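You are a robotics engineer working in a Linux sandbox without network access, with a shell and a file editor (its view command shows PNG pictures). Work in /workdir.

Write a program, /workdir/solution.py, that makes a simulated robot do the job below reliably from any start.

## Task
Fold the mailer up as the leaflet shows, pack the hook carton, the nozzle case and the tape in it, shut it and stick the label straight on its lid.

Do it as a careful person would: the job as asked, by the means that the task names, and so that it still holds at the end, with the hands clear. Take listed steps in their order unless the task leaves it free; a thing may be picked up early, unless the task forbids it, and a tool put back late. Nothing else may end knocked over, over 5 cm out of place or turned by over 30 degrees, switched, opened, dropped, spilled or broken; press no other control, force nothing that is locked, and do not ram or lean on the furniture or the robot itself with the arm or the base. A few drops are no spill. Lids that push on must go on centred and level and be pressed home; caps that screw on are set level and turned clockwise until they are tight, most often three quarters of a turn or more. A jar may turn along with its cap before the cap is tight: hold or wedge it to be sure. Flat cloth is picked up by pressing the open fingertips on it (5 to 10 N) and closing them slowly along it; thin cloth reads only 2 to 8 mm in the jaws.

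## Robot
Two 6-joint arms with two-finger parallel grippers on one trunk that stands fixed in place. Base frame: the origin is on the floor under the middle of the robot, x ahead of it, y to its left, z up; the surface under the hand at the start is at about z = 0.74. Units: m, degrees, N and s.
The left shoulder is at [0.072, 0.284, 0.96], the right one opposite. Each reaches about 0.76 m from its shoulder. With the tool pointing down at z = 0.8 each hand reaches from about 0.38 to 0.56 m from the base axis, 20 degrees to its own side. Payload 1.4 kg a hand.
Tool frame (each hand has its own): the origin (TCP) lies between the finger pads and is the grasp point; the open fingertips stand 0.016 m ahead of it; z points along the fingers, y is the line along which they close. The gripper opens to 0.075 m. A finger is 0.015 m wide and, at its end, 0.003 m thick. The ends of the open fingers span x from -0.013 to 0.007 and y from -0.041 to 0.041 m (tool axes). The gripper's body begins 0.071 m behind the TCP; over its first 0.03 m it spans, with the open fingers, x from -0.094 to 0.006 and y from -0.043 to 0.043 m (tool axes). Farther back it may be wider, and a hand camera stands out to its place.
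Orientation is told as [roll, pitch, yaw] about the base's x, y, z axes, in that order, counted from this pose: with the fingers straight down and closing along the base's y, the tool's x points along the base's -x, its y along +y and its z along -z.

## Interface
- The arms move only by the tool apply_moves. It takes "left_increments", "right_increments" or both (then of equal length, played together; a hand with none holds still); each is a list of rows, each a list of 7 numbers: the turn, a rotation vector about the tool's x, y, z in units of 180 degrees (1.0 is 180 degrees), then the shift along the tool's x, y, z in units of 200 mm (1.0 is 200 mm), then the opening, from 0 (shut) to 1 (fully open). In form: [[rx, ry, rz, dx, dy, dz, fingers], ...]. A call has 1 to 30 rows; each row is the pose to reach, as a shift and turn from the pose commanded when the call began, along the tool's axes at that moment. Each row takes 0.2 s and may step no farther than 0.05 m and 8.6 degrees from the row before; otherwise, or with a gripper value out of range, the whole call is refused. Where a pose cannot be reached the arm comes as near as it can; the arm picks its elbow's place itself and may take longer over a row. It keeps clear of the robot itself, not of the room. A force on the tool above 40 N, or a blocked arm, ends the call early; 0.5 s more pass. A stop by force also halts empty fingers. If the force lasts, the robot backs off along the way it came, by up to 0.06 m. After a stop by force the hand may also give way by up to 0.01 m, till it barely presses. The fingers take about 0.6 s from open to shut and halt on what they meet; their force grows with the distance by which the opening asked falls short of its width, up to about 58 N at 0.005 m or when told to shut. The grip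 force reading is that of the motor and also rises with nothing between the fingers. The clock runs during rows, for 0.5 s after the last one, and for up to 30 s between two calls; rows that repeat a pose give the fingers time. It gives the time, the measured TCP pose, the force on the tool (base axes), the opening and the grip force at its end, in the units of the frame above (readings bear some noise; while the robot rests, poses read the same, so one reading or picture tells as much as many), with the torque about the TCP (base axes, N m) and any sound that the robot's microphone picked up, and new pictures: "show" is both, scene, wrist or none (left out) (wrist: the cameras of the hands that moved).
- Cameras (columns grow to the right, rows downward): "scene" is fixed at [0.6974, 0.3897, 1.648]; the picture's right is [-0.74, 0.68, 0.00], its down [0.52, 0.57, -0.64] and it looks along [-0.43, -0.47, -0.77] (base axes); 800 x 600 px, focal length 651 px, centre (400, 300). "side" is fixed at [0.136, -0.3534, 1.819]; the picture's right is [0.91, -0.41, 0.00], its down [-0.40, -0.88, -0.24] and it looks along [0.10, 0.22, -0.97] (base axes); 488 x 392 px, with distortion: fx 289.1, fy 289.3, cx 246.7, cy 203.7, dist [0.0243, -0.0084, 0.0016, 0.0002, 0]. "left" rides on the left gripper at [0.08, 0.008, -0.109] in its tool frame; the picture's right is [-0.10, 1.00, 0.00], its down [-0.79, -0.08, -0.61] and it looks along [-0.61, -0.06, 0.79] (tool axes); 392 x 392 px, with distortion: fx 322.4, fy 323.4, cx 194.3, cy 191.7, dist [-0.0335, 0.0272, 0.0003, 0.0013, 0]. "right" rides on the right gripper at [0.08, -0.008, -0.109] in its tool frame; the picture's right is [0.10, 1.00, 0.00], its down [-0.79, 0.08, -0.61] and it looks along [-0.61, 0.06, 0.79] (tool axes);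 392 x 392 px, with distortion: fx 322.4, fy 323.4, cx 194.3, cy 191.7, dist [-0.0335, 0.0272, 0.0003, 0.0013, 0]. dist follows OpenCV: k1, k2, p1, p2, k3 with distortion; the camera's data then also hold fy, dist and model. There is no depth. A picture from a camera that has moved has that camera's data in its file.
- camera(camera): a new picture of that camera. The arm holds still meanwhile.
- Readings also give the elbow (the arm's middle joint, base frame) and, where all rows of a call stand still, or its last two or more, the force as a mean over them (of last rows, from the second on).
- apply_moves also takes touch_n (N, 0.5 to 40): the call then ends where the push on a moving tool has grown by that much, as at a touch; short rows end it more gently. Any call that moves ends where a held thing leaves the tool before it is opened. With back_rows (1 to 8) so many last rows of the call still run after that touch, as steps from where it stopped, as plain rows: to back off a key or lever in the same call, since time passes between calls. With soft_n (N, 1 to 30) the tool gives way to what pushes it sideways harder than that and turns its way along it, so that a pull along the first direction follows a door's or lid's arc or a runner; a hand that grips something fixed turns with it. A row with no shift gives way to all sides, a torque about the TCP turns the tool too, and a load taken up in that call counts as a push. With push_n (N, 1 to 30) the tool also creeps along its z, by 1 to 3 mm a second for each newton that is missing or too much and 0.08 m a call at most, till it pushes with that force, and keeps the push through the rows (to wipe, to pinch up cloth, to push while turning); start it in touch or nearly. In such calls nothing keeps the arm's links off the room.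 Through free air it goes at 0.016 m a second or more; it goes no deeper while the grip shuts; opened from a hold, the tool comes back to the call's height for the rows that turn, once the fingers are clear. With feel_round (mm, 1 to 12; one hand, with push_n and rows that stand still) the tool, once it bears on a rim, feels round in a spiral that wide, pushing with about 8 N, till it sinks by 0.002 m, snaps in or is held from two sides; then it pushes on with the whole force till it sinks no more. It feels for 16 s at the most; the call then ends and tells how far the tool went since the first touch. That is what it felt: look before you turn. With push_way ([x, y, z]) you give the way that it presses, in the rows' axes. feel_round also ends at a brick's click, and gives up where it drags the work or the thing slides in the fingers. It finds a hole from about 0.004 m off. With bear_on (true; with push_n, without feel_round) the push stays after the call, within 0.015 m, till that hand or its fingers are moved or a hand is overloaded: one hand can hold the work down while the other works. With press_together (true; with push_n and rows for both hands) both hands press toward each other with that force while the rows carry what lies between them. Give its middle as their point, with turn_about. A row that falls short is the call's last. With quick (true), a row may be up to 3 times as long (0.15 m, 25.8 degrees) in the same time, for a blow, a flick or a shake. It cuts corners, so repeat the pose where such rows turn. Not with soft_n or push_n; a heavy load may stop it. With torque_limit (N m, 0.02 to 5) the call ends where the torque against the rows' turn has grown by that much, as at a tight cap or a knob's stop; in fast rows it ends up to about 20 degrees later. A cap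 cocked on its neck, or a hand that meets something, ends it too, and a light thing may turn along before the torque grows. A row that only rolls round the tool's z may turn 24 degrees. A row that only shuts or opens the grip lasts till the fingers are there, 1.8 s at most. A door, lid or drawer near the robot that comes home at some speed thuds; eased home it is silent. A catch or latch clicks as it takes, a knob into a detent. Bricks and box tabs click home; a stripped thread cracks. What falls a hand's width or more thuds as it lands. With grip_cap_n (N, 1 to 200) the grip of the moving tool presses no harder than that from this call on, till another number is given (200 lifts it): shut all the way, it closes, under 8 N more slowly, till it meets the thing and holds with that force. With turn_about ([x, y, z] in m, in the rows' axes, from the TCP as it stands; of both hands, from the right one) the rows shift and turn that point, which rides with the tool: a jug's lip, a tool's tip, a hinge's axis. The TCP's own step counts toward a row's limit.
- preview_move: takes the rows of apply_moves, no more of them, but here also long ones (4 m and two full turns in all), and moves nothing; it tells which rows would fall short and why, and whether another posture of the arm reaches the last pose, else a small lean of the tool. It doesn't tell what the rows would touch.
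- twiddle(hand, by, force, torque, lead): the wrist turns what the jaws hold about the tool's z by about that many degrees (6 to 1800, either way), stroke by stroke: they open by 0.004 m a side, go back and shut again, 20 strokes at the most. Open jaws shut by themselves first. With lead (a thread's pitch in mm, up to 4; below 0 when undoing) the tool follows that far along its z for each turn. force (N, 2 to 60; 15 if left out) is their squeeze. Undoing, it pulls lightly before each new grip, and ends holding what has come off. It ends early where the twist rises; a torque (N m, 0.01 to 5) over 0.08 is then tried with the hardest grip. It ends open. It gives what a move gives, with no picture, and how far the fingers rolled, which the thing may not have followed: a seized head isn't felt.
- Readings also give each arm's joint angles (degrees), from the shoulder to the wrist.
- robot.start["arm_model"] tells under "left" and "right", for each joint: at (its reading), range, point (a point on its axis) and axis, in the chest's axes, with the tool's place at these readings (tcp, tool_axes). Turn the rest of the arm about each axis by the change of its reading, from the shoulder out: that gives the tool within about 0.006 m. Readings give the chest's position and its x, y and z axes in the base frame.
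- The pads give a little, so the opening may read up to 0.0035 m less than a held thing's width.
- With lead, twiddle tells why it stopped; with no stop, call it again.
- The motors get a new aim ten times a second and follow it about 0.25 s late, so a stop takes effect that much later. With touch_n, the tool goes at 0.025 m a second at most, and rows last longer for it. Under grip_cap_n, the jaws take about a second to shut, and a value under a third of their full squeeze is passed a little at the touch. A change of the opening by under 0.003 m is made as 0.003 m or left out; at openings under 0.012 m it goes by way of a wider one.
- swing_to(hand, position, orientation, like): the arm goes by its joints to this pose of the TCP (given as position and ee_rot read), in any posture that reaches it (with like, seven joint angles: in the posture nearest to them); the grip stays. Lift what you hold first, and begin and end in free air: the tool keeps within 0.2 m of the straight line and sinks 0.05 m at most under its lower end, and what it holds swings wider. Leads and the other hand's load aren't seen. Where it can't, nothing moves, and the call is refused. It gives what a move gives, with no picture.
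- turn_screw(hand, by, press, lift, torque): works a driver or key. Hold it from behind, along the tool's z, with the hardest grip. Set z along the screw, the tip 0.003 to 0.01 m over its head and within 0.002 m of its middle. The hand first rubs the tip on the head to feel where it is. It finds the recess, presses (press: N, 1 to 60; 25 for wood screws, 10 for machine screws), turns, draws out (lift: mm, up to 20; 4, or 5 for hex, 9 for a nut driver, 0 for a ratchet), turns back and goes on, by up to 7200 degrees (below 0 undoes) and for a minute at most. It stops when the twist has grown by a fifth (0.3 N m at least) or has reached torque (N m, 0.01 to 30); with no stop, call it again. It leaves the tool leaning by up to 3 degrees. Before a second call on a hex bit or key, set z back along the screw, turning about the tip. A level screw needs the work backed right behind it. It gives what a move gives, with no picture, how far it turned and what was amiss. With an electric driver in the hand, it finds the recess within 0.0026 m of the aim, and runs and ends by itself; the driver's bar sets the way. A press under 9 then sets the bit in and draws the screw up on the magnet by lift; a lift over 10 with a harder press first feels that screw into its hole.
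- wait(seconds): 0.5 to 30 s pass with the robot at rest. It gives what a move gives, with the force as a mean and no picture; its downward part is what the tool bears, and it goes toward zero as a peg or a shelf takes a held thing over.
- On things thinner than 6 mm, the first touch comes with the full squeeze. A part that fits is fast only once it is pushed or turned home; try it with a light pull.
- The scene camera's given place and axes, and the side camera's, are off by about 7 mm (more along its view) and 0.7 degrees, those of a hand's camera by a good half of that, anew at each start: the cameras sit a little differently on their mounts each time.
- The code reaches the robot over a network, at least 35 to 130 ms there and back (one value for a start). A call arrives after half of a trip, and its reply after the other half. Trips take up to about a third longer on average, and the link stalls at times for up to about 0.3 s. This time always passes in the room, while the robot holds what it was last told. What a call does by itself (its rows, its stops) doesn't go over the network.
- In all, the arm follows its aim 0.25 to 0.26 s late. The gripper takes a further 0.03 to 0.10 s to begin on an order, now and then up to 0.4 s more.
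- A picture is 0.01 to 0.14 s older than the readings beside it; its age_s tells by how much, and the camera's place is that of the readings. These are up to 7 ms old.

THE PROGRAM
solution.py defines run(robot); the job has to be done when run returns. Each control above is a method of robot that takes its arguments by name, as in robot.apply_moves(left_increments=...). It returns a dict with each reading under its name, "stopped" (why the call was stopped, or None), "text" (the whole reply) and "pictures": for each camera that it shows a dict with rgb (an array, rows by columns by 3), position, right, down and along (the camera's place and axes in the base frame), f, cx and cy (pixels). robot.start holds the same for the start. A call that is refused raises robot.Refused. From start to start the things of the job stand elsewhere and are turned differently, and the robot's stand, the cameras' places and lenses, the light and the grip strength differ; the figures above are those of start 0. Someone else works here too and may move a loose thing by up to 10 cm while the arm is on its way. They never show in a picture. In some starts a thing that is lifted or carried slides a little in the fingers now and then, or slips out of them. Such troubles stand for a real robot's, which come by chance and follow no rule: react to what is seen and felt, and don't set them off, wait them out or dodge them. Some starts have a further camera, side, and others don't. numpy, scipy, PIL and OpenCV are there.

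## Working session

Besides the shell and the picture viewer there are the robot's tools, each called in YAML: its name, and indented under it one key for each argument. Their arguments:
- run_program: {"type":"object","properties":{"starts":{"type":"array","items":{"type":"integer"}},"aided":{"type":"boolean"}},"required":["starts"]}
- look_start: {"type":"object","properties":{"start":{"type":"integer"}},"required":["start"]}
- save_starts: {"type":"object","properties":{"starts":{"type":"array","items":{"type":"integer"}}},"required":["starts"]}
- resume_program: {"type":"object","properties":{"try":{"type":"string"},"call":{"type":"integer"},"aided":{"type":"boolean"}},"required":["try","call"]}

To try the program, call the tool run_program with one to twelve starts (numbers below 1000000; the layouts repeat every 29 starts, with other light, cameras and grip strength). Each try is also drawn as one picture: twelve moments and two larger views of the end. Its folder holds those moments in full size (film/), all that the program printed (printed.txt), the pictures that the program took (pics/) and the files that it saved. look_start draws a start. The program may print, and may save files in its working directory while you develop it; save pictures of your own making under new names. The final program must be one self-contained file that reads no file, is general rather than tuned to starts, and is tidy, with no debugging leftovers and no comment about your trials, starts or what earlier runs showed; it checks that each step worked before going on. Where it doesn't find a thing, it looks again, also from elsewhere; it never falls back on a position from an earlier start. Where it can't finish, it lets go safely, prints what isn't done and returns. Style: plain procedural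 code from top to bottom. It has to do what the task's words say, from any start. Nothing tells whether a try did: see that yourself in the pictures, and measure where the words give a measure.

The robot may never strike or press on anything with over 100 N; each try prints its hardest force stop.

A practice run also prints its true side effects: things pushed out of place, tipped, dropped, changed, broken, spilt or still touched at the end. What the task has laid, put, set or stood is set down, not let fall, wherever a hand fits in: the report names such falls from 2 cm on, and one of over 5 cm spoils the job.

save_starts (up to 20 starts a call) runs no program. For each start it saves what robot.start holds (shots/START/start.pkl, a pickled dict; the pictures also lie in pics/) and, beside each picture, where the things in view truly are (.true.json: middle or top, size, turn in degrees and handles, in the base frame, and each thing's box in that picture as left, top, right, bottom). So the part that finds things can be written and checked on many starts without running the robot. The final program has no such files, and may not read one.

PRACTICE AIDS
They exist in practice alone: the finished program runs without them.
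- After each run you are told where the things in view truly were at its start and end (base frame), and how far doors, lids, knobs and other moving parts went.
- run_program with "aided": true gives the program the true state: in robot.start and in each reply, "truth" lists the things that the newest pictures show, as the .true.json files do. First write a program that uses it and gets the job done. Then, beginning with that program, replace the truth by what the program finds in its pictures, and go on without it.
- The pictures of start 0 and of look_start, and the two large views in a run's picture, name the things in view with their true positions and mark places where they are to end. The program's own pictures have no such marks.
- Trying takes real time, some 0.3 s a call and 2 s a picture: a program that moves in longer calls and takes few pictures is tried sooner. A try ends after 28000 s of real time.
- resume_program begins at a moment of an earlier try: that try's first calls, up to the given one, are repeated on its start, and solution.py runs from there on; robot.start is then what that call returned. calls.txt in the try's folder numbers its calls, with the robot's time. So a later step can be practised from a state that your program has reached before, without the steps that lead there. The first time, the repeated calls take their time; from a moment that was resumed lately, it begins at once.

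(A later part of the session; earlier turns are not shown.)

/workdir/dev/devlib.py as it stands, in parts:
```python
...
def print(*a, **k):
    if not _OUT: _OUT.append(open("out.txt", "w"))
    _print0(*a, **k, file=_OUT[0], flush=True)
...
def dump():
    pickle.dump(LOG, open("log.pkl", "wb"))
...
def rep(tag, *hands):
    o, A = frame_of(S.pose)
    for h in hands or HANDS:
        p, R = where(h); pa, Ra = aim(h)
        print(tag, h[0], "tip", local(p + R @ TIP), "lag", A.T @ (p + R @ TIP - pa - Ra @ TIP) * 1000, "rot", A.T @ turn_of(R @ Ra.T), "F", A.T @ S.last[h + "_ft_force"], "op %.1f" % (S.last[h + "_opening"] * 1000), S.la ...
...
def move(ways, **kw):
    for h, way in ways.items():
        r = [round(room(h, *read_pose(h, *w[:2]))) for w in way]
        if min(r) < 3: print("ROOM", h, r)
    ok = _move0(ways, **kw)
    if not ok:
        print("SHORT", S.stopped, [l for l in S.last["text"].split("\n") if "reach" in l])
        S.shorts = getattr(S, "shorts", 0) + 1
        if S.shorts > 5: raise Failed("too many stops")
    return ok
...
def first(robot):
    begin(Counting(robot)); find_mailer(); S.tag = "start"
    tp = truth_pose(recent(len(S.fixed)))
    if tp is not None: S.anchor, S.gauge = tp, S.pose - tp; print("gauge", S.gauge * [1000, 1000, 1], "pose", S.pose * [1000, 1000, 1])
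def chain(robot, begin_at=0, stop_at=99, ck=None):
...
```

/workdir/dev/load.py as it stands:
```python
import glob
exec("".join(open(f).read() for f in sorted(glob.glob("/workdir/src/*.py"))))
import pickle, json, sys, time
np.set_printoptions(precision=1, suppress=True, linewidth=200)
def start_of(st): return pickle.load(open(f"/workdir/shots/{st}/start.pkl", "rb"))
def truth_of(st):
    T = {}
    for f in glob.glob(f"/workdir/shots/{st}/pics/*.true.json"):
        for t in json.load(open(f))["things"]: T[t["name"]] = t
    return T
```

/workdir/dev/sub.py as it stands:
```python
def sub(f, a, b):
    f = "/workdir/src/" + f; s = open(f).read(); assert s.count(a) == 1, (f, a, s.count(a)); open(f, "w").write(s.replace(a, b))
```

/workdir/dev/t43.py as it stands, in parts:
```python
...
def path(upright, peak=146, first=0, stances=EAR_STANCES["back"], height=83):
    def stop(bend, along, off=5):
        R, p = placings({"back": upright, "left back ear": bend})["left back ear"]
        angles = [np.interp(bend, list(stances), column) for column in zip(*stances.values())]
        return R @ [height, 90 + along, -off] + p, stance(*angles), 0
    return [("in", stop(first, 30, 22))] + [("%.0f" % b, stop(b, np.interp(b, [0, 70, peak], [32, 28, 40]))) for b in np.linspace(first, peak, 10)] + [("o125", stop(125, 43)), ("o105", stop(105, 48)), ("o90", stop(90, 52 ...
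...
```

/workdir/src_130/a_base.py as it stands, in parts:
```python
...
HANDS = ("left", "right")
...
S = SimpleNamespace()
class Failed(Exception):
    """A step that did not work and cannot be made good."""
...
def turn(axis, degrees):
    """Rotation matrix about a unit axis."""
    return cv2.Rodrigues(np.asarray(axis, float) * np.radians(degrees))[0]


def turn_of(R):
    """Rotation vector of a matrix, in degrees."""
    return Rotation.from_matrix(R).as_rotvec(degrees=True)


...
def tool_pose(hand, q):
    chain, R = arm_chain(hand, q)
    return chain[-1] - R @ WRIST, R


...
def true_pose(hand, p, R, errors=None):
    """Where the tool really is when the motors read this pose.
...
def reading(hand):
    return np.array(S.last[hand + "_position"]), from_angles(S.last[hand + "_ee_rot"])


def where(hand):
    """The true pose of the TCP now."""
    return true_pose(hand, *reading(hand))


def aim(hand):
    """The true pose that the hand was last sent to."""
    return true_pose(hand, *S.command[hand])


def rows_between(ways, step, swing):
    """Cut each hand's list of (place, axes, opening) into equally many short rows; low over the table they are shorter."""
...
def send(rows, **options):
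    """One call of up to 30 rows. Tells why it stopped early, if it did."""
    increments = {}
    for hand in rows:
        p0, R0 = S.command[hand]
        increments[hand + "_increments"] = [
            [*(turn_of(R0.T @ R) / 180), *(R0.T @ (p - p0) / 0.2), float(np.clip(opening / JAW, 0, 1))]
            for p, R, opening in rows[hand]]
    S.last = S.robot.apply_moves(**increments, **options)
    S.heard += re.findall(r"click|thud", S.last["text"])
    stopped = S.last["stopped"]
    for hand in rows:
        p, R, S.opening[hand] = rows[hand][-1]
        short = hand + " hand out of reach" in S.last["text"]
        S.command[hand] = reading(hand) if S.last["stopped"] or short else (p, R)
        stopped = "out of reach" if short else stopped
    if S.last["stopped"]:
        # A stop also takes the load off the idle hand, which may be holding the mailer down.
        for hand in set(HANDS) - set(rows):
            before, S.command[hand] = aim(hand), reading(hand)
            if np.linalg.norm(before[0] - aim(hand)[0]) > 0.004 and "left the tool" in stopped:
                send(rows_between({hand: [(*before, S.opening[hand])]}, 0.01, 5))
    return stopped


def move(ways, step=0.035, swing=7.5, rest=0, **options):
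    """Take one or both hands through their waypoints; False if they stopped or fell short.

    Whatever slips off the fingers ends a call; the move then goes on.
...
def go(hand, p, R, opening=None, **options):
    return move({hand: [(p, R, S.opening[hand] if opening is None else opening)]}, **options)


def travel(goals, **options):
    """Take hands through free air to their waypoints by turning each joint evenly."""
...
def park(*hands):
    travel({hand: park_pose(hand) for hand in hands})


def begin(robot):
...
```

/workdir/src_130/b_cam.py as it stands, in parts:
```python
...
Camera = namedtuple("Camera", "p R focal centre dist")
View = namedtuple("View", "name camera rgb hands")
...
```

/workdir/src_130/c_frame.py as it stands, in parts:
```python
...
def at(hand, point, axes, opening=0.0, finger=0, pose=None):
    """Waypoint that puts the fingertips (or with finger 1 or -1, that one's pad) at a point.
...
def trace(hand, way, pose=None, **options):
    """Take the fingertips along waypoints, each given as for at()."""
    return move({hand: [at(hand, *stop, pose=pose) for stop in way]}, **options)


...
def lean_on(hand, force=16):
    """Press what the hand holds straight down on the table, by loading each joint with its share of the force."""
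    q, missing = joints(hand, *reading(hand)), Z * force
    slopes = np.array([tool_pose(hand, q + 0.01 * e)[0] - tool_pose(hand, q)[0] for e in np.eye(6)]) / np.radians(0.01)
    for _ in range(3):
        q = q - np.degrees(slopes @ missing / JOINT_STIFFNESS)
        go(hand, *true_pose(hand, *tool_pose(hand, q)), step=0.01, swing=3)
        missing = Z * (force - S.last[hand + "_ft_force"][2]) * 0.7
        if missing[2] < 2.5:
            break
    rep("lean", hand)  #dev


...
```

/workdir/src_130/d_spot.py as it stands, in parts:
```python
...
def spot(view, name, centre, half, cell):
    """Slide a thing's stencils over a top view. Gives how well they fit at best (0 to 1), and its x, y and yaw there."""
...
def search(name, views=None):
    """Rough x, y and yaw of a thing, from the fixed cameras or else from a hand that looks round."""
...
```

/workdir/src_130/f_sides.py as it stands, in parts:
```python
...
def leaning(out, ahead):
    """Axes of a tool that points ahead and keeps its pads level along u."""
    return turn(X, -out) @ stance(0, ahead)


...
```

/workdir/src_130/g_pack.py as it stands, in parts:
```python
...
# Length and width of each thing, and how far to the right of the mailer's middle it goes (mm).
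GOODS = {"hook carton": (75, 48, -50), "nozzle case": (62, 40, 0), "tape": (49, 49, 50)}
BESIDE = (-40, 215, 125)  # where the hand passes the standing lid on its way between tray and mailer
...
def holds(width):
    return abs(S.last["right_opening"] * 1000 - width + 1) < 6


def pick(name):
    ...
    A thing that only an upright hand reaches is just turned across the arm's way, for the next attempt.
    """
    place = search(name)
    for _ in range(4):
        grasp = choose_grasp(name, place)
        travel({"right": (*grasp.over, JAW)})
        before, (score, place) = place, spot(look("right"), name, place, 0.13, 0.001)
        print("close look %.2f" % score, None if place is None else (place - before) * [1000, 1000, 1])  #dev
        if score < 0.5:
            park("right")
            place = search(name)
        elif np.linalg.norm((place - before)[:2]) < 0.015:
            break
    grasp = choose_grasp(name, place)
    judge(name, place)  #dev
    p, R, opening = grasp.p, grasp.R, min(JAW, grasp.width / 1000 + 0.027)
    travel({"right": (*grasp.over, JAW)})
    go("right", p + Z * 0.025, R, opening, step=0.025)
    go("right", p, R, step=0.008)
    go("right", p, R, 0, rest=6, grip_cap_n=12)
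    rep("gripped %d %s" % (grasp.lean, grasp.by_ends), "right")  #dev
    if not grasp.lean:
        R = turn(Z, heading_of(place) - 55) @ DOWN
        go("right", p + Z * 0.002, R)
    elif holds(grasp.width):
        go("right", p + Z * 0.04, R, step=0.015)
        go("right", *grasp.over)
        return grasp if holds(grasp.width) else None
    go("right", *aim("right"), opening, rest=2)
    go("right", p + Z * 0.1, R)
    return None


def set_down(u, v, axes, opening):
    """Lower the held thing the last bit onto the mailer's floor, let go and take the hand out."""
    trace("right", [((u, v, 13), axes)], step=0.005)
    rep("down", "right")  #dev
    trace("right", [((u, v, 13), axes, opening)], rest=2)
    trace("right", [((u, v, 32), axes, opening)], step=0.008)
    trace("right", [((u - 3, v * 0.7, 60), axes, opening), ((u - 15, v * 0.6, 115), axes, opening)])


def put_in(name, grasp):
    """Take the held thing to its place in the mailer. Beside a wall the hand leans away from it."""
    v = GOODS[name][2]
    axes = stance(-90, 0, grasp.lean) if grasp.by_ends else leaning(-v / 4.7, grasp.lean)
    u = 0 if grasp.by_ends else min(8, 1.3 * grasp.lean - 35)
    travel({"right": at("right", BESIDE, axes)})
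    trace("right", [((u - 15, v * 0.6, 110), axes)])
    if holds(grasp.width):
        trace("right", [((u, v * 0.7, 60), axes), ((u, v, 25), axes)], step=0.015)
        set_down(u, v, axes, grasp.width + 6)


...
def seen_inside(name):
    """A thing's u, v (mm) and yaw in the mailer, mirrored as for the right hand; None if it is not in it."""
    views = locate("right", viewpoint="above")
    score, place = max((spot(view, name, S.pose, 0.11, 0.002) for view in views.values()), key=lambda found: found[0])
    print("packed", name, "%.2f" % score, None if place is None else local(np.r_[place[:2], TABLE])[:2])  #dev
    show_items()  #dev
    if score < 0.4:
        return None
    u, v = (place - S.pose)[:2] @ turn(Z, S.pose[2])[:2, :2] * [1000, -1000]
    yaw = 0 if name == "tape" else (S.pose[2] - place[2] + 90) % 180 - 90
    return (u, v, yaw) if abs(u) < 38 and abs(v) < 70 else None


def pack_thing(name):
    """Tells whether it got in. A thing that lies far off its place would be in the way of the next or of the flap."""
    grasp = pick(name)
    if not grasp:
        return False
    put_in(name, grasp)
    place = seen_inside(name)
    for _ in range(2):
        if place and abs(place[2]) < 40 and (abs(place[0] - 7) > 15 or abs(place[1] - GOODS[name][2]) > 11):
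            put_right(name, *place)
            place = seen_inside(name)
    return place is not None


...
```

```bash
cd /workdir && python3 - <<'E'
import sys; sys.path.insert(0,'dev')
from sub import sub
sub('a_base.py', '''    stopped = S.last["stopped"]
    for hand in rows:
        p, R, S.opening[hand] = rows[hand][-1]
        short = hand + " hand out of reach" in S.last["text"]
        S.command[hand] = reading(hand) if S.last["stopped"] or short else (p, R)
        stopped = "out of reach" if short else stopped
    if S.last["stopped"]:
        # A stop also takes the load off the idle hand, which may be holding the mailer down.
        for hand in set(HANDS) - set(rows):
            before, S.command[hand] = aim(hand), reading(hand)
            if np.linalg.norm(before[0] - aim(hand)[0]) > 0.004 and "left the tool" in stopped:
                send(rows_between({hand: [(*before, S.opening[hand])]}, 0.01, 5))
    return stopped
''', '''    stopped = S.last["stopped"]
    shorts = re.findall(r"(left|right) hand out of reach.*?\\(row (\\d+):.*?short by ([\\d.]+) m", S.last["text"])
    for hand in rows:
        p, R, S.opening[hand] = rows[hand][int(shorts[0][1]) - 1 if shorts else -1]
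        S.command[hand] = reading(hand) if stopped else (p, R)
    # A row that falls short ends the call; the command then lies so much nearer to where the hand is.
    for hand, _, missing in shorts:
        (p, R), (read_p, read_R) = S.command[hand], reading(hand)
        part = min(1, (float(missing) + 0.002) / (np.linalg.norm(read_p - p) + 1e-6))
        S.command[hand] = p + part * (read_p - p), turn(turn_of(read_R @ R.T), part) @ R
    if stopped:
        # A stop also takes the load off the idle hand, which may be holding the mailer down.
        for hand in set(HANDS) - set(rows):
            before, S.command[hand] = aim(hand), reading(hand)
            if np.linalg.norm(before[0] - aim(hand)[0]) > 0.004 and "left the tool" in stopped:
                send(rows_between({hand: [(*before, S.opening[hand])]}, 0.01, 5))
    return stopped or shorts and "out of reach"
''')
sub('c_frame.py', '''        go(hand, *true_pose(hand, *tool_pose(hand, q)), step=0.01, swing=3)
        missing = Z * (force - S.last[hand + "_ft_force"][2]) * 0.7
        if missing[2] < 2.5:
            break
''', '''        reached = go(hand, *true_pose(hand, *tool_pose(hand, q)), step=0.01, swing=3)
        missing = Z * (force - S.last[hand + "_ft_force"][2]) * 0.7
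        if missing[2] < 2.5 or not reached:
            break
''')
E
grep -n "S.stopped" src/*.py; cat dev/t41.py | head -40; dev/sec.sh 130_start129 3 | head -70
```

```text
src/a_base.py:218:        S.stopped = send({hand: way[:30] for hand, way in rows.items()}, **options)
src/a_base.py:219:        slipped = re.search(r"row (\d+).*left the tool", S.stopped or "")
src/a_base.py:224:        elif S.stopped:
exec(open("/workdir/dev/load.py").read())
for st in range(29):
    T = truth_of(st); goods = np.array([T[n]["centre"][:2] for n in GOODS]); lab = np.r_[T["label"]["centre"][:2], T["label"]["yaw"] + 90]
    row = max((a - b for a in goods for b in goods), key=np.linalg.norm)
    S.obstacles = [patch(*bounds) @ turn(Z, yaw)[:2, :2].T / 1000 + centre for bounds, yaw, centre in (
        ((-130, 130, -65, 65), np.degrees(np.arctan2(row[1], row[0])), goods.mean(0)), ((-46, 96, -60, 60), lab[2], lab[:2]))]
    S.edge = min(T["mailer"]["centre"][0] - 0.12, 0.352); S.home = max(0.39, S.edge + 0.072)
    S.pose = np.array(T["mailer"]["centre"]); out = []
    for f, spots, lo, hi in (("flat", [(0.33, 4)], -0.13, 0.1), ("walls", [(0.35, -15), (0.43, 14), (0.35, 18)], -0.11, 0.09), ("right side", [(S.home, 0)], -0.09, 0.12), ("left side", [(S.home, 0)], -0.15, 0.06),
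                             ("box", [(0.39, 0)], -0.01, 0.04), ("box", [(0.45, 0)], -0.09, 0.01), ("box", [(0.405, 0)], 0.005, 0.05), ("wings", [(0.405, 0)], -0.15, 0.03)):
        S.pose[1] = free_y(f, spots, lo, hi); out.append(round(S.pose[1] * 1000))
    print(st, out, "label", lab * [1000, 1000, 1])
CK 3 call 442 t 572.4 wall 1492
search hook carton 0.81
close look 0.86 [4 -6 0]
 spot error [0.4 -4.6] -2
gripped 32 False r tip [145.5 -412.9 9.5] lag [1.5 0 -0.5] rot [-0.1 -0.3 -0.1] F [2.4 -0.3 1.6] op 47.2 
down r tip [6.7 49.5 14.4] lag [0.1 -0.5 1.4] rot [-0.3 -0.1 0.2] F [-0.2 -1.6 6.6] op 47.2 
seen_inside:2 c464 t604 (399 -12 -1) moved 2 3 -1 err [2.3 0.8 -0.1] tilt 0.9 sh 0.94 
packed hook carton 0.82 [9.1 50.2]
 items hook 9 47 11 y0 t0
search nozzle case 0.82
close look 0.92 [2 -4 -5]
 spot error [0.5 -3.2] -2
gripped 32 False r tip [67.8 -431.1 10] lag [0.3 -0.6 0] rot [0 -0.1 -0] F [1.7 -0.8 1.2] op 39.8 
down r tip [6.5 -1.2 13.5] lag [-0.1 -1.2 0.5] rot [0.1 -0.2 -0.1] F [-0.1 -0.5 1.7] op 39.8 
seen_inside:2 c487 t640 (399 -11 -1) moved -0 1 -0 err [2.1 0.7 -0.2] tilt 0.9 sh 0.93 
packed nozzle case 0.88 [4 -1.9]
 items hook 9 49 11 y-1 t0 nozz 3 -4 11 y1 t0
search tape 0.63
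close look 0.88 [-1 -5 0]
 spot error [-1.4 -2.8] 82
gripped 32 False r tip [-7.7 -442.5 9.6] lag [1.4 0.5 -0.4] rot [0.1 -0 0.1] F [-0.4 1 0.4] op 48.0 
down r tip [6.4 -50.1 24.2] lag [-0.2 -0.1 11.2] rot [-0.7 -0.6 0.6] F [-9.7 -0.6 30.4] op 48.0 
seen_inside:2 c510 t671 (399 -11 -1) moved 0 -0 0 err [2.1 0.7 -0.2] tilt 1.0 sh 0.93 
packed tape 0.28 [2.9 -48]
 items hook 9 49 11 y-1 t0 nozz 7 -3 11 y0 t0 tape 3 -51 11 y-57 t0
search tape 0.45
search tape 0.46
search tape 0.45
search tape 0.51
close look 0.30 [2 5 0]
search tape 0.44
search tape 0.46
search tape 0.45
search tape 0.52
close look 0.30 [1 6 0]
search tape 0.45
search tape 0.46
search tape 0.45
search tape 0.51
close look 0.29 [2 5 0]
search tape 0.45
search tape 0.46
search tape 0.45
search tape 0.49
search tape 0.64
close look 0.31 [2 -1 0]
search tape 0.45
search tape 0.45
search tape 0.45
search tape 0.49
search tape 0.63
 spot error [0.5 -0.7] 57
gripped 32 False r tip [7.1 -48.7 10.3] lag [1.8 0.9 0.3] rot [0.4 -0.4 -0.2] F [0.2 0.7 -0.3] op 9.0 
search tape 0.00
search tape 0.00
search tape 0.00
search tape 0.61
close look 0.68 [0 4 0]
 spot error [3.2 2.4] 30
gripped 32 False r tip [32 9 23.7] lag [12.7 12.2 13.7] rot [3.4 -2.9 -0.4] F [0.9 -3.1 10.3] op 61.2 
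STOP out of reach
SHORT out of reach ["right hand out of reach, approached as far as the arm can: row 1 (row 1: the arm can't take that pose from this posture
search tape 0.00
search tape 0.00
search tape 0.00
search tape 0.56
close look 0.44 [4 5 0]
search tape 0.00
search tape 0.00
search tape 0.00
```

```bash
cd /workdir && python3 - <<'E'
import pickle, cv2, numpy as np, glob
exec(open("/workdir/dev/load.py").read())
L=pickle.load(open('runs/130_start129/log.pkl','rb'))
idx=[i for i,e in enumerate(L) if e['tag']=='seen_inside:2'][:12]
print(idx,[L[i]['name'] for i in idx])
E
python3 dev/show.py 130_start129 all >/dev/null 2>&1; grep -h "packed tape" runs/1[12]*/out.txt runs/130*/out.txt | awk '{print $3}' | sort -n | tr '\n' ' '; grep -n "VIEWPOINTS =" -A4 src/d_see.py
```

```text
[119, 120, 121, 122, 123, 124, 125, 126, 127, 128, 129, 130] ['scene', 'side', 'left', 'right', 'scene', 'side', 'right', 'scene', 'side', 'left', 'right', 'scene']
0.28 0.43 0.45 0.46 0.48 0.49 0.49 0.52 0.54 0.57 0.58 0.58 0.59 0.60 0.61 0.61 0.62 0.64 0.65 0.65 0.66 0.66 0.68 0.70 0.70 0.71 0.73 0.74 0.75 0.79 0.84 0.86 207:VIEWPOINTS = {"side": ((-30, 165, 140), stance(-60, 5, 22), 75), "front": ((-70, 72, 160), stance(0, 28, 0), 75),
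208-              "above": ((-25, 45, 150), stance(-90, 5, 8), 75), "lid": ((0, 85, 150), stance(-90, 5, -8), 75)}
209-
210-
211-def locate(*hands, worked=(), viewpoint="side"):
```

```bash
cd /workdir && cat > dev/t45.py <<'E'
import pickle, cv2, numpy as np, glob
exec(open("/workdir/dev/load.py").read())
# gather all seen_inside views of the right hand with truth
out=[]
for d in sorted(glob.glob("runs/1[012]*_start*")+glob.glob("runs/130_start*")):
    try: L=pickle.load(open(d+"/log.pkl","rb"))
    except Exception: continue
    for i,e in enumerate(L):
        if (e["tag"].startswith("seen_inside") or e["tag"].startswith("pack")) and e["name"]=="right" and "fit" in e:
            grp=[x for x in L[max(0,i-3):i+1] if x.get("fit") is e["fit"] or ("fit" in x and np.array_equal(x["fit"],e["fit"]))]
            out.append((d,grp))
print(len(out))
pickle.dump(out,open("/workdir/v/inside.pkl","wb"))
E
python3 dev/t45.py; python3 - <<'E'
import pickle, cv2, numpy as np
exec(open("/workdir/dev/load.py").read())
out=pickle.load(open("/workdir/v/inside.pkl","rb"))
ims=[]
for d,g in out:
    e=g[-1]; T={t["name"]:t for x in g for t in x["truth"] or []}
    st=e["fit"]; pose=np.r_[st[:2]/1000,st[5]]
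    if "tape" not in T or np.hypot(*(np.array(T["tape"]["centre"][:2])-pose[:2]))>0.08: continue
    sc=[]
    for x in g:
        v=View(x["name"],Camera(*x["cam"]),x["rgb"],x["hands"]); S.pose=pose
        sc.append(spot(v,"tape",pose,0.11,0.002)[0])
    print(d,[x["name"] for x in g],np.round(sc,2))
    if max(sc)<0.5:
        im=np.ascontiguousarray(e["rgb"][::-1,::-1,::-1]); cv2.putText(im,d[5:]+" %.2f"%max(sc),(3,14),0,0.5,(0,0,255),1); ims.append(im)
ims=ims[:8]
while len(ims)%4: ims.append(ims[0]*0)
cv2.imwrite("v/a.png",np.vstack([np.hstack(ims[i:i+4]) for i in range(0,len(ims),4)]))
E
```

```text
105
runs/119_start10 ['scene', 'side', 'left', 'right'] [0.  0.  0.  0.7]
runs/119_start17 ['scene', 'side', 'left', 'right'] [0.  0.  0.  0.7]
runs/119_start4 ['scene', 'side', 'left', 'right'] [0.1 0.  0.  0.7]
runs/120_start30 ['scene', 'side', 'left', 'right'] [0.6 0.5 0.  0.6]
runs/120_start33 ['scene', 'side', 'left', 'right'] [0.3 0.  0.  0.5]
runs/120_start41 ['scene', 'side', 'left', 'right'] [0.3 0.  0.  0.7]
runs/124_start29 ['scene', 'side', 'left', 'right'] [0.  0.  0.  0.5]
runs/124_start31 ['scene', 'side', 'left', 'right'] [0.4 0.3 0.  0.3]
runs/124_start32 ['scene', 'side', 'left', 'right'] [0.2 0.2 0.  0.6]
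runs/124_start34 ['scene', 'side', 'left', 'right'] [0.  0.3 0.  0.6]
runs/124_start35 ['scene', 'side', 'left', 'right'] [0.5 0.  0.  0.7]
runs/124_start36 ['scene', 'side', 'left', 'right'] [0.  0.  0.  0.7]
runs/128_start44 ['scene', 'side', 'left', 'right'] [0.  0.3 0.  0.5]
runs/128_start45 ['scene', 'side', 'left', 'right'] [0.  0.2 0.  0.6]
runs/128_start46 ['scene', 'side', 'left', 'right'] [0.  0.2 0.  0.5]
runs/128_start47 ['scene', 'left', 'right'] [0.1 0.  0.5]
runs/128_start48 ['scene', 'side', 'left', 'right'] [0.  0.2 0.  0.6]
runs/128_start49 ['scene', 'side', 'left', 'right'] [0.5 0.  0.  0.4]
runs/128_start51 ['scene', 'side', 'left', 'right'] [0.2 0.  0.  0.8]
runs/128_start52 ['scene', 'side', 'left', 'right'] [0.3 0.5 0.  0.7]
runs/128_start53 ['scene', 'left', 'right'] [0.  0.  0.5]
runs/128_start69 ['scene', 'side', 'left', 'right'] [0.  0.  0.  0.8]
runs/128_start72 ['scene', 'side', 'left', 'right'] [0.6 0.  0.  0.9]
runs/130_start117 ['scene', 'side', 'left', 'right'] [0.5 0.3 0.  0.6]
runs/130_start118 ['scene', 'side', 'left', 'right'] [0.2 0.  0.  0.6]
runs/130_start123 ['scene', 'side', 'left', 'right'] [0.  0.2 0.  0.6]
runs/130_start126 ['scene', 'side', 'left', 'right'] [0.  0.3 0.  0.7]
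runs/130_start129 ['scene', 'side', 'left', 'right'] [0.  0.1 0.  0.3]
runs/130_start137 ['scene', 'left', 'right'] [0.2 0.  0.6]
runs/130_start142 ['scene', 'left', 'right'] [0.4 0.  0.8]
runs/130_start143 ['scene', 'left', 'right'] [0.  0.  0.7]
runs/130_start67 ['scene', 'left', 'right'] [0.  0.  0.7]
```

View /workdir/v/a.png

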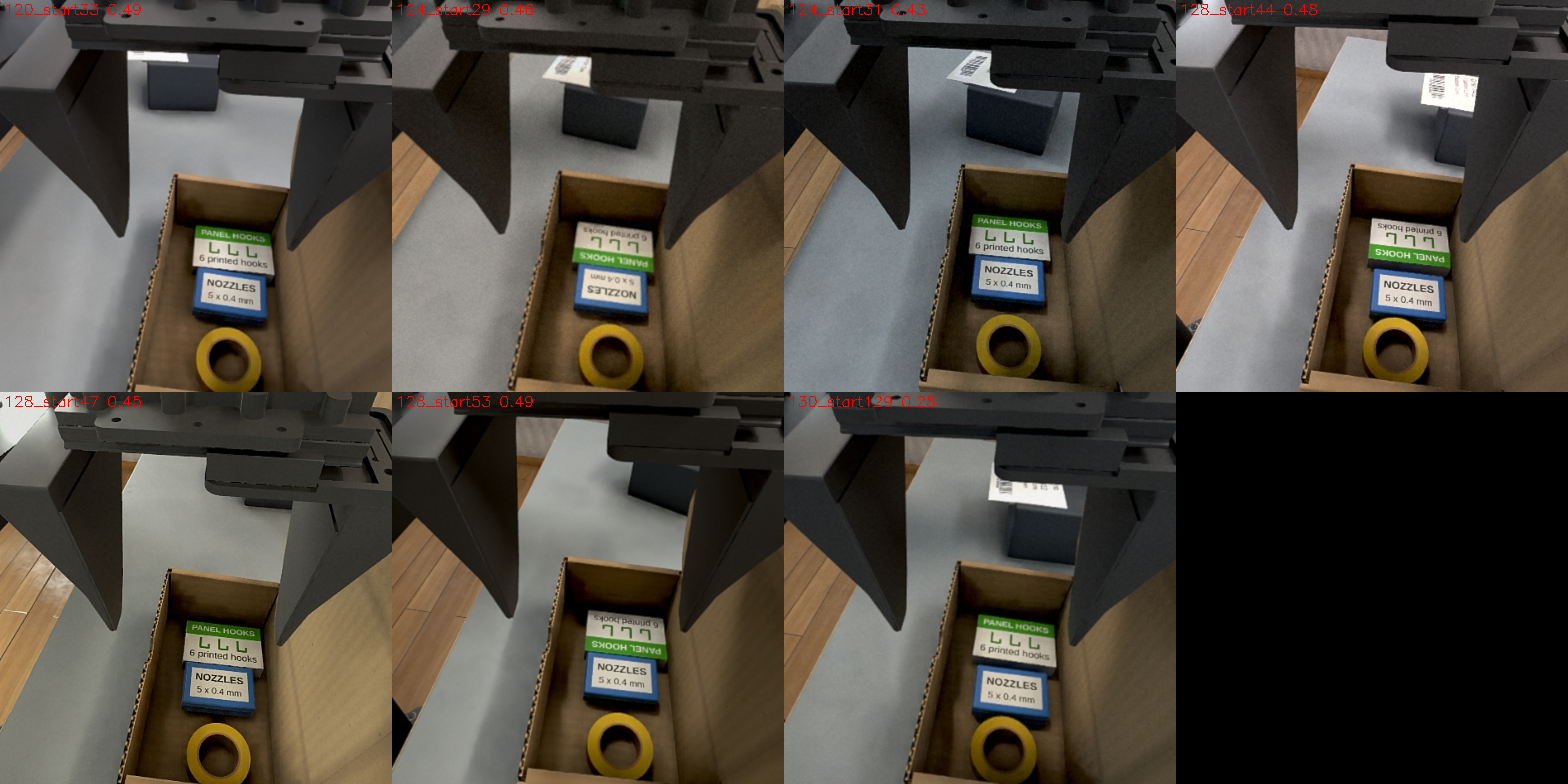

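```bash
cd /workdir && cat dev/load.py && cat > dev/t46.py <<'E'
import pickle, cv2, numpy as np
exec(open("/workdir/dev/load.py").read())
np.set_printoptions(precision=2, suppress=True, linewidth=220)
out=pickle.load(open("/workdir/v/inside.pkl","rb"))
_sh=shades
def variant(f):
    def sh(rgb, seen):
        r,g,b=rgb.transpose(2,0,1); return {"yellow": np.float32(np.clip(f(r,g,b),0,1)*seen)}
    return sh
V={"old":lambda r,g,b: np.minimum(8*(np.minimum(r,g)-b)/(g+20)-3,g/60-1.2),
   "g30":lambda r,g,b: np.minimum(8*(np.minimum(r,g)-b)/(g+20)-3,g/30-1.5),
   "none":lambda r,g,b: 8*(np.minimum(r,g)-b)/(g+20)-3,
   "g40":lambda r,g,b: 8*(np.minimum(r,g)-b)/(g+40)-2.6,
   "g40b":lambda r,g,b: 10*(np.minimum(r,g)-b)/(g+40)-3.6,
   "g60":lambda r,g,b: 10*(np.minimum(r,g)-b)/(g+60)-3.2}
class R0: pass
cases=[]
for d,g in out:
    e=g[-1]; T={t["name"]:t for x in g for t in x["truth"] or []}
    st=e["fit"]; pose=np.r_[st[:2]/1000,st[5]]
    pos="tape" in T and np.hypot(*(np.array(T["tape"]["centre"][:2])-pose[:2]))<0.08
    cases.append((pos,pose,[View(x["name"],Camera(*x["cam"]),x["rgb"],x["hands"]) for x in g if x["name"]!="left"]))
starts=[]
for k in range(29):
    r=R0(); r.start=start_of(k); begin(r); H={h:(*where(h),0.075) for h in HANDS}
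    starts.append((truth_of(k)["tape"]["centre"],[View(n,S.fixed[n],r.start["pictures"][n]["rgb"],H) for n in S.fixed]))
for name,f in V.items():
    shades=variant(f); P,N=[],[]
    for pos,pose,views in cases:
        (P if pos else N).append(max(spot(v,"tape",pose,0.11,0.002)[0] for v in views))
    A,B=[],[]
    for c,views in starts:
        for v in views:
            s,p=spot(v,"tape",np.array([0.58,-0.27]),0.42,0.003)
            (A if p is not None and np.hypot(*(p[:2]-c[:2]))<0.04 else B).append(s)
    print(name,"in: pos",np.sort(P)[:5],"neg",np.sort(N)[-4:],"| search: right",len(A),np.sort(A)[:6],"wrong",np.sort(B)[-4:])
E
python3 dev/t46.py
```

```text
import glob
exec("".join(open(f).read() for f in sorted(glob.glob("/workdir/src/*.py"))))
import pickle, json, sys, time
np.set_printoptions(precision=1, suppress=True, linewidth=200)
def start_of(st): return pickle.load(open(f"/workdir/shots/{st}/start.pkl", "rb"))
def truth_of(st):
    T = {}
    for f in glob.glob(f"/workdir/shots/{st}/pics/*.true.json"):
        for t in json.load(open(f))["things"]: T[t["name"]] = t
    return T
old in: pos [0.28 0.43 0.45 0.46 0.48] neg [0.01 0.01 0.02 0.03] | search: right 46 [0.24 0.27 0.29 0.34 0.42 0.44] wrong [0.19 0.22 0.52 0.62]
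g30 in: pos [0.62 0.7  0.72 0.74 0.75] neg [0.07 0.07 0.08 0.08] | search: right 48 [0.15 0.18 0.21 0.22 0.27 0.28] wrong [0.12 0.19 0.22 0.43]
none in: pos [0.62 0.64 0.64 0.69 0.7 ] neg [0.31 0.32 0.35 0.38] | search: right 42 [0.09 0.1  0.11 0.14 0.15 0.19] wrong [0.21 0.22 0.26 0.35]
g40 in: pos [0.7  0.74 0.74 0.75 0.82] neg [0.21 0.23 0.24 0.25] | search: right 46 [0.07 0.13 0.15 0.16 0.17 0.2 ] wrong [0.19 0.2  0.22 0.4 ]
g40b in: pos [0.71 0.73 0.74 0.75 0.79] neg [0.2  0.2  0.21 0.26] | search: right 47 [0.12 0.16 0.17 0.18 0.19 0.2 ] wrong [0.2  0.22 0.23 0.41]
g60 in: pos [0.71 0.72 0.74 0.74 0.77] neg [0.11 0.12 0.13 0.16] | search: right 47 [0.14 0.18 0.19 0.2  0.24 0.25] wrong [0.21 0.23 0.3  0.44]
```

```bash
cd /workdir && cat > dev/t47.py <<'E'
import pickle, cv2, numpy as np, os
exec(open("/workdir/dev/load.py").read())
np.set_printoptions(precision=2, suppress=True, linewidth=220)
out=pickle.load(open("/workdir/v/inside.pkl","rb"))
def variant(f):
    def sh(rgb, seen):
        r,g,b=rgb.transpose(2,0,1); return {"yellow": np.float32(np.clip(f(r,g,b),0,1)*seen)}
    return sh
V={"old":lambda r,g,b: np.minimum(8*(np.minimum(r,g)-b)/(g+20)-3,g/60-1.2),
   "g30":lambda r,g,b: np.minimum(8*(np.minimum(r,g)-b)/(g+20)-3,g/30-1.5),
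   "g40":lambda r,g,b: np.minimum(8*(np.minimum(r,g)-b)/(g+20)-3,g/40-1.4),
   "g45":lambda r,g,b: np.minimum(8*(np.minimum(r,g)-b)/(g+20)-3,g/45-1.3)}
class R0: pass
r=R0(); r.start=start_of(0); begin(r)
if not os.path.exists("v/first.pkl"):
    F=[]
    for d in sorted(glob.glob("runs/12[048]_start*")+glob.glob("runs/130_start*")):
        try: L=pickle.load(open(d+"/log.pkl","rb"))
        except Exception: continue
        g=[x for x in L[:2] if x["name"] in("scene","side")]
        if len(g)==2 and g[1]["name"]=="scene": g=g[:1]
        T={t["name"]:t for x in L[:30] for t in x["truth"] or []}
        if "tape" in T and g: F.append((d,T["tape"]["centre"],g))
    pickle.dump(F,open("v/first.pkl","wb"))
F=pickle.load(open("v/first.pkl","rb"))
cases=[]
for d,g in out:
    e=g[-1]; T={t["name"]:t for x in g for t in x["truth"] or []}
    st=e["fit"]; pose=np.r_[st[:2]/1000,st[5]]
    pos="tape" in T and np.hypot(*(np.array(T["tape"]["centre"][:2])-pose[:2]))<0.08
    cases.append((pos,pose,[View(x["name"],Camera(*x["cam"]),x["rgb"],x["hands"]) for x in g if x["name"]=="right"]))
for name,f in V.items():
    shades=variant(f); P,N=[],[]
    for pos,pose,views in cases:
        (P if pos else N).append(max(spot(v,"tape",pose,0.11,0.002)[0] for v in views))
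    A,B=[],[]
    for d,c,g in F:
        s,p=max((spot(View(x["name"],Camera(*x["cam"]),x["rgb"],x["hands"]),"tape",np.array([0.58,-0.27]),0.42,0.003) for x in g),key=lambda f:f[0])
        (A if p is not None and np.hypot(*(p[:2]-c[:2]))<0.04 else B).append(s)
    print(name,"in: pos",np.sort(P)[:5],"neg",np.sort(N)[-2:],"| search: right",len(A),np.sort(A)[:14],"wrong",np.sort(B)[-4:])
E
python3 dev/t47.py
```

```text
old in: pos [0.28 0.32 0.37 0.45 0.46] neg [0. 0.] | search: right 34 [0.5  0.51 0.53 0.65 0.7  0.71 0.73 0.74 0.76 0.76 0.77 0.78 0.78 0.78] wrong [0.   0.   0.14 0.79]
g30 in: pos [0.62 0.7  0.72 0.74 0.75] neg [0.08 0.08] | search: right 33 [0.3  0.39 0.41 0.45 0.48 0.48 0.51 0.52 0.53 0.53 0.55 0.57 0.6  0.62] wrong [0.04 0.19 0.55 0.71]
g40 in: pos [0.48 0.59 0.63 0.66 0.68] neg [0.03 0.03] | search: right 34 [0.41 0.46 0.51 0.51 0.52 0.59 0.6  0.61 0.65 0.65 0.67 0.68 0.69 0.69] wrong [0.   0.   0.19 0.77]
g45 in: pos [0.44 0.55 0.6  0.61 0.62] neg [0.02 0.02] | search: right 34 [0.44 0.46 0.52 0.55 0.56 0.63 0.63 0.64 0.67 0.68 0.69 0.7  0.72 0.73] wrong [0.   0.   0.19 0.78]
```

```bash
cd /workdir && cat > dev/t48.py <<'E'
import pickle, cv2, numpy as np, os
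exec(open("/workdir/dev/load.py").read())
np.set_printoptions(precision=2, suppress=True, linewidth=220)
out=pickle.load(open("/workdir/v/inside.pkl","rb")); F=pickle.load(open("v/first.pkl","rb"))
class R0: pass
r=R0(); r.start=start_of(0); begin(r)
for d,c,g in F:
    s,p=max((spot(View(x["name"],Camera(*x["cam"]),x["rgb"],x["hands"]),"tape",np.array([0.58,-0.27]),0.42,0.003) for x in g),key=lambda f:f[0])
    if p is None or np.hypot(*(p[:2]-c[:2]))>0.04 or s<0.55: print(d,len(g),"%.2f"%s,p,c)
for name in GOODS:
  for gain in (1,1.3,1.6):
    P,N=[],[]
    for d,g in out:
        e=g[-1]; T={t["name"]:t for x in g for t in x["truth"] or []}
        st=e["fit"]; pose=np.r_[st[:2]/1000,st[5]]
        pos=name in T and np.hypot(*(np.array(T[name]["centre"][:2])-pose[:2]))<0.08
        views=[View(x["name"],Camera(*x["cam"]),cv2.convertScaleAbs(x["rgb"],alpha=gain),x["hands"]) for x in g if x["name"]!="left"]
        (P if pos else N).append(max(spot(v,name,pose,0.11,0.002)[0] for v in views))
    print(name,gain,"pos",np.sort(P)[:6],"neg",np.sort(N)[-4:])
E
python3 dev/t48.py
```

```text
runs/124_start32 2 0.79 [ 0.48 -0.27  0.  ] [0.483, -0.311, 0.752]
runs/128_start48 2 0.50 [ 0.35 -0.35  0.  ] [0.353, -0.35, 0.752]
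runs/128_start67 1 0.00 None [0.578, -0.481, 0.752]
runs/128_start69 2 0.14 [ 0.82 -0.54  0.  ] [0.376, -0.363, 0.752]
runs/130_start117 2 0.53 [ 0.57 -0.37  0.  ] [0.562, -0.37, 0.752]
runs/130_start141 2 0.51 [ 0.3  -0.32  0.  ] [0.302, -0.324, 0.752]
runs/130_start67 1 0.00 None [0.578, -0.481, 0.752]
hook carton 1 pos [0.26 0.28 0.61 0.64 0.64 0.64] neg [0.   0.03]
hook carton 1.3 pos [0.13 0.14 0.39 0.64 0.64 0.64] neg [0.03 0.04]
hook carton 1.6 pos [0.1  0.14 0.25 0.72 0.73 0.73] neg [0.03 0.05]
nozzle case 1 pos [0.71 0.73 0.78 0.78 0.79 0.79] neg [0 0 0 0]
nozzle case 1.3 pos [0.8  0.8  0.81 0.81 0.82 0.82] neg [0 0 0 0]
nozzle case 1.6 pos [0.69 0.74 0.8  0.81 0.83 0.85] neg [0 0 0 0]
tape 1 pos [0.28 0.43 0.45 0.46 0.48 0.49] neg [0.01 0.01 0.02 0.03]
tape 1.3 pos [0.46 0.57 0.62 0.64 0.68 0.69] neg [0.03 0.04 0.04 0.05]
tape 1.6 pos [0.58 0.68 0.72 0.73 0.75 0.76] neg [0.07 0.07 0.08 0.09]
```

```bash
cd /workdir && python3 - <<'E'
import pickle, cv2, numpy as np
exec(open("/workdir/dev/load.py").read())
out=pickle.load(open("/workdir/v/inside.pkl","rb"))
class R0: pass
r=R0(); r.start=start_of(0); begin(r)
ims=[]; name="hook carton"
for d,g in out:
    e=g[-1]; T={t["name"]:t for x in g for t in x["truth"] or []}
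    st=e["fit"]; pose=np.r_[st[:2]/1000,st[5]]
    if name not in T or np.hypot(*(np.array(T[name]["centre"][:2])-pose[:2]))>0.08: continue
    sc=[spot(View(x["name"],Camera(*x["cam"]),x["rgb"],x["hands"]),name,pose,0.11,0.002)[0] for x in g]
    if max(sc)<0.62:
        print(d,np.round(sc,2),T[name])
        im=np.ascontiguousarray(e["rgb"][::-1,::-1,::-1]); cv2.putText(im,d[5:]+" %.2f"%max(sc),(3,14),0,0.5,(0,0,255),1); ims.append(im)
cv2.imwrite("v/a.png",np.hstack(ims[:4]))
E
```

```text
runs/119_start10 [0.  0.  0.  0.3] {'name': 'hook carton', 'centre': [0.336, -0.028, 0.751], 'size': [0.075, 0.048, 0.016], 'yaw': 24.0, 'tilt': 0, 'foot_top_z': [0.743, 0.759]}
runs/119_start10 [0.  0.  0.  0.3] {'name': 'hook carton', 'centre': [0.353, -0.013, 0.751], 'size': [0.075, 0.048, 0.016], 'yaw': 29.0, 'tilt': 0, 'foot_top_z': [0.743, 0.759]}
runs/119_start17 [0.  0.  0.  0.6] {'name': 'hook carton', 'centre': [0.381, 0.108, 0.751], 'size': [0.075, 0.048, 0.016], 'yaw': 12.0, 'tilt': 0, 'foot_top_z': [0.743, 0.759]}
```

View /workdir/v/a.png

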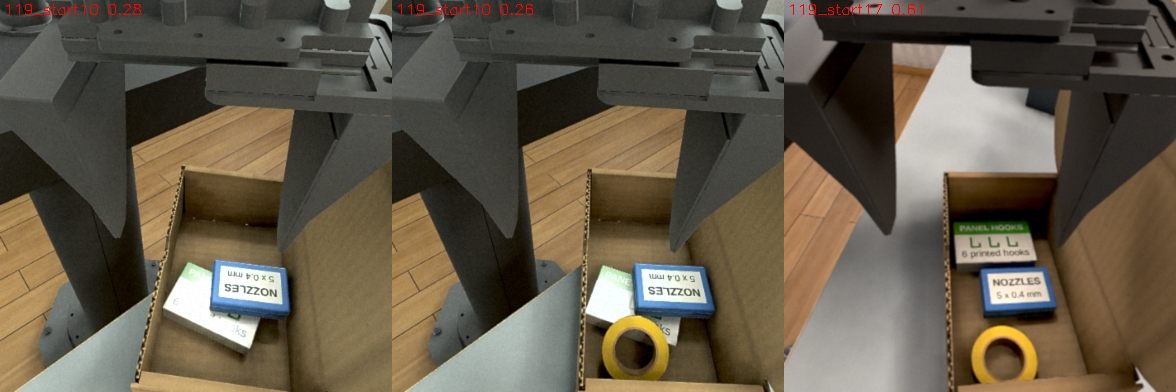

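```bash
cd /workdir && python3 - <<'E'
import sys; sys.path.insert(0,'dev')
from sub import sub
sub('g_pack.py', '''        if score < 0.5:
            park("right")
            place = search(name)
        elif np.linalg.norm((place - before)[:2]) < 0.015:
            break
''', '''        if score < 0.35:
            park("right")
            place = search(name)
        elif np.linalg.norm((place - before)[:2]) < 0.015:
            break
    else:
        raise Failed("the %s is not seen well enough" % name)
''')
sub('g_pack.py', '''    trace("right", [((u, v, 13), axes)], step=0.005)
    rep("down", "right")  #dev
    trace("right", [((u, v, 13), axes, opening)], rest=2)
    trace("right", [((u, v, 32), axes, opening)], step=0.008)
''', '''    trace("right", [((u, v, 13), axes)], step=0.004, touch_n=10)
    rep("down", "right")  #dev
    go("right", *aim("right"), opening / 1000, rest=2)
    trace("right", [((u, v, 32), axes, opening)], step=0.008)
''')
sub('g_pack.py', '''    """Take the held thing to its place in the mailer. Beside a wall the hand leans away from it."""''', '''    """Take the held thing to its place in the mailer; beside a wall the hand leans away from it. False if it is lost."""''')
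sub('g_pack.py', '''    if holds(grasp.width):
        trace("right", [((u, v * 0.7, 60), axes), ((u, v, 25), axes)], step=0.015)
        set_down(u, v, axes, grasp.width + 6)
''', '''    if not holds(grasp.width):
        return False
    trace("right", [((u, v * 0.7, 60), axes), ((u, v, 28), axes)], step=0.015)
    held = holds(grasp.width)
    set_down(u, v, axes, grasp.width + 6)
    return held
''')
sub('g_pack.py', "    if score < 0.4:\n", "    if score < 0.2:\n")
sub('g_pack.py', '''    put_in(name, grasp)
    place = seen_inside(name)
''', '''    brought = put_in(name, grasp)
    place = seen_inside(name)
''')
sub('g_pack.py', "    return place is not None\n", "    return brought or place is not None\n")
sub('g_pack.py', '"tape": (49, 49, 50)}', '"tape": (49, 49, 52)}')
E
sed -i 's/if S.shorts > 5: raise/if S.shorts > 9: raise/' dev/devlib.py
cat > dev/e7.py <<'E'
_put_in = put_in; DROP = {"hook carton": (-8, -18, 45, 15), "nozzle case": (-10, 22, 40, -12)}
def put_in(name, grasp):
    if name not in DROP: return _put_in(name, grasp)
    u, v, z, yaw = DROP.pop(name); axes = turn(Z, yaw) @ leaning(0, grasp.lean)
    travel({"right": at("right", BESIDE, axes)})
    trace("right", [((u - 15, v, 110), axes), ((u, v, z), axes)], step=0.015)
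    trace("right", [((u, v, z), axes, grasp.width + 8)], rest=3)
    trace("right", [((u - 15, v * 0.6, 115), axes, grasp.width + 8)])
    return False
def run(robot):
    chain(robot, 3, 4, "/workdir/runs/130_start129/ck_3.pkl")
E
./mk.sh dev/e7.py
```

```text
(no output)
```

resume_program:
  try: "130_start129"
  call: 442
  aided: true

```text
start 129: the program ran to its end; ended at 712 s after 91 calls; force stops 0; side effects: none; picture: runs/134_start129/film.png
truly, at the start (base frame, m): mailer middle [0.357, -0.136, 0.741], turned -105.0 degrees; hook carton middle [0.55, -0.423, 0.752], turned -78.0 degrees; mailer inside top [0.361, -0.137, 0.743], turned -105.0 degrees; nozzle case middle [0.47, -0.435, 0.752], turned -88.0 degrees; tape middle [0.391, -0.446, 0.752], turned 98.0 degrees; label middle [0.415, 0.241, 0.815], turned -89.0 degrees; mailer right inner wall middle [0.307, -0.327, 0.741], turned to 0.0 degrees (shut 90.0, open 0.0); mailer right wall top middle [0.316, -0.293, 0.741], turned to 0.0 degrees (shut 90.0, open 0.0); mailer left front ear middle [0.304, -0.004, 0.741], turned to -0.0 degrees (shut 90.0, open 0.0); mailer right outer wall middle [0.325, -0.258, 0.741], turned to -0.0 degrees (shut 90.0, open 0.0); mailer front wall middle [0.274, -0.114, 0.741], turned to 0.0 degrees (shut 90.0, open 0.0); mailer right front ear middle [0.246, -0.224, 0.741], turned to -0.0 degrees (shut 90.0, open 0.0); mailer left outer wall middle [0.39, -0.014, 0.741], turned to -0.0 degrees (shut 90.0, open 0.0); mailer right back ear middle [0.41, -0.268, 0.741], turned to 0.0 degrees (shut 90.0, open 0.0); mailer left wall top middle [0.399, 0.02, 0.741], turned to 0.0 degrees (shut 90.0, open 0.0); mailer left inner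 wall middle [0.408, 0.054, 0.741], turned to 0.0 degrees (shut 90.0, open 0.0)
truly, at the end (base frame, m): mailer middle [0.408, -0.012, 0.741], turned -89.0 degrees; hook carton middle [0.412, 0.042, 0.751], turned 1.0 degrees; mailer inside top [0.412, -0.012, 0.743], turned -89.0 degrees; nozzle case middle [0.412, -0.002, 0.751], turned 0.0 degrees; tape middle [0.414, -0.063, 0.751], turned 124.0 degrees; label middle [0.415, 0.241, 0.815], turned -89.0 degrees; order tray middle [0.47, -0.435, 0.746], turned -82.0 degrees; label feeder middle [0.452, 0.242, 0.777], turned -89.0 degrees; mailer right lid wing middle [0.472, -0.116, 0.859], turned to -14.4 degrees (shut 90.0, open 0.0); mailer right wall top middle [0.41, -0.102, 0.807], turned to 81.9 degrees (shut 90.0, open 0.0); mailer left lid wing middle [0.462, 0.095, 0.859], turned to 0.0 degrees (shut 90.0, open 0.0); mailer right outer wall middle [0.41, -0.106, 0.774], turned to 89.6 degrees (shut 90.0, open 0.0); mailer right inner wall middle [0.41, -0.099, 0.776], turned to 97.4 degrees (shut 90.0, open 0.0); mailer left wall top middle [0.406, 0.078, 0.807], turned to 81.3 degrees (shut 90.0, open 0.0); mailer right back ear middle [0.441, -0.102, 0.773], turned to 89.5 degrees (shut 90.0, open 0.0); mailer left outer wall middle [0.406, 0.081, 0.774], turned to 89.6 degrees (shut 90.0, open 0.0)
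truly, parts that move: mailer right inner wall turns from 90 (shut) to 0 (open) degrees: 0 at the start, 0 to 110.2 on the way, 97.4 at the end; mailer right wall top turns from 90 (shut) to 0 (open) degrees: 0 at the start, 0 to 99 on the way, 81.9 at the end; mailer left front ear turns from 90 (shut) to 0 (open) degrees: -0 at the start, -0 to 141.4 on the way, 89.5 at the end; mailer right outer wall turns from 90 (shut) to 0 (open) degrees: -0 at the start, -0 to 90.4 on the way, 89.6 at the end; mailer front wall turns from 90 (shut) to 0 (open) degrees: 0 at the start, 0 to 114.1 on the way, 89.3 at the end; mailer right front ear turns from 90 (shut) to 0 (open) degrees: -0 at the start, -0 to 141 on the way, 89.5 at the end; mailer left outer wall turns from 90 (shut) to 0 (open) degrees: -0 at the start, -0 to 93.2 on the way, 89.6 at the end; mailer right back ear turns from 90 (shut) to 0 (open) degrees: 0 at the start, -11.1 to 135.2 on the way, 89.5 at the end
4 533;
```

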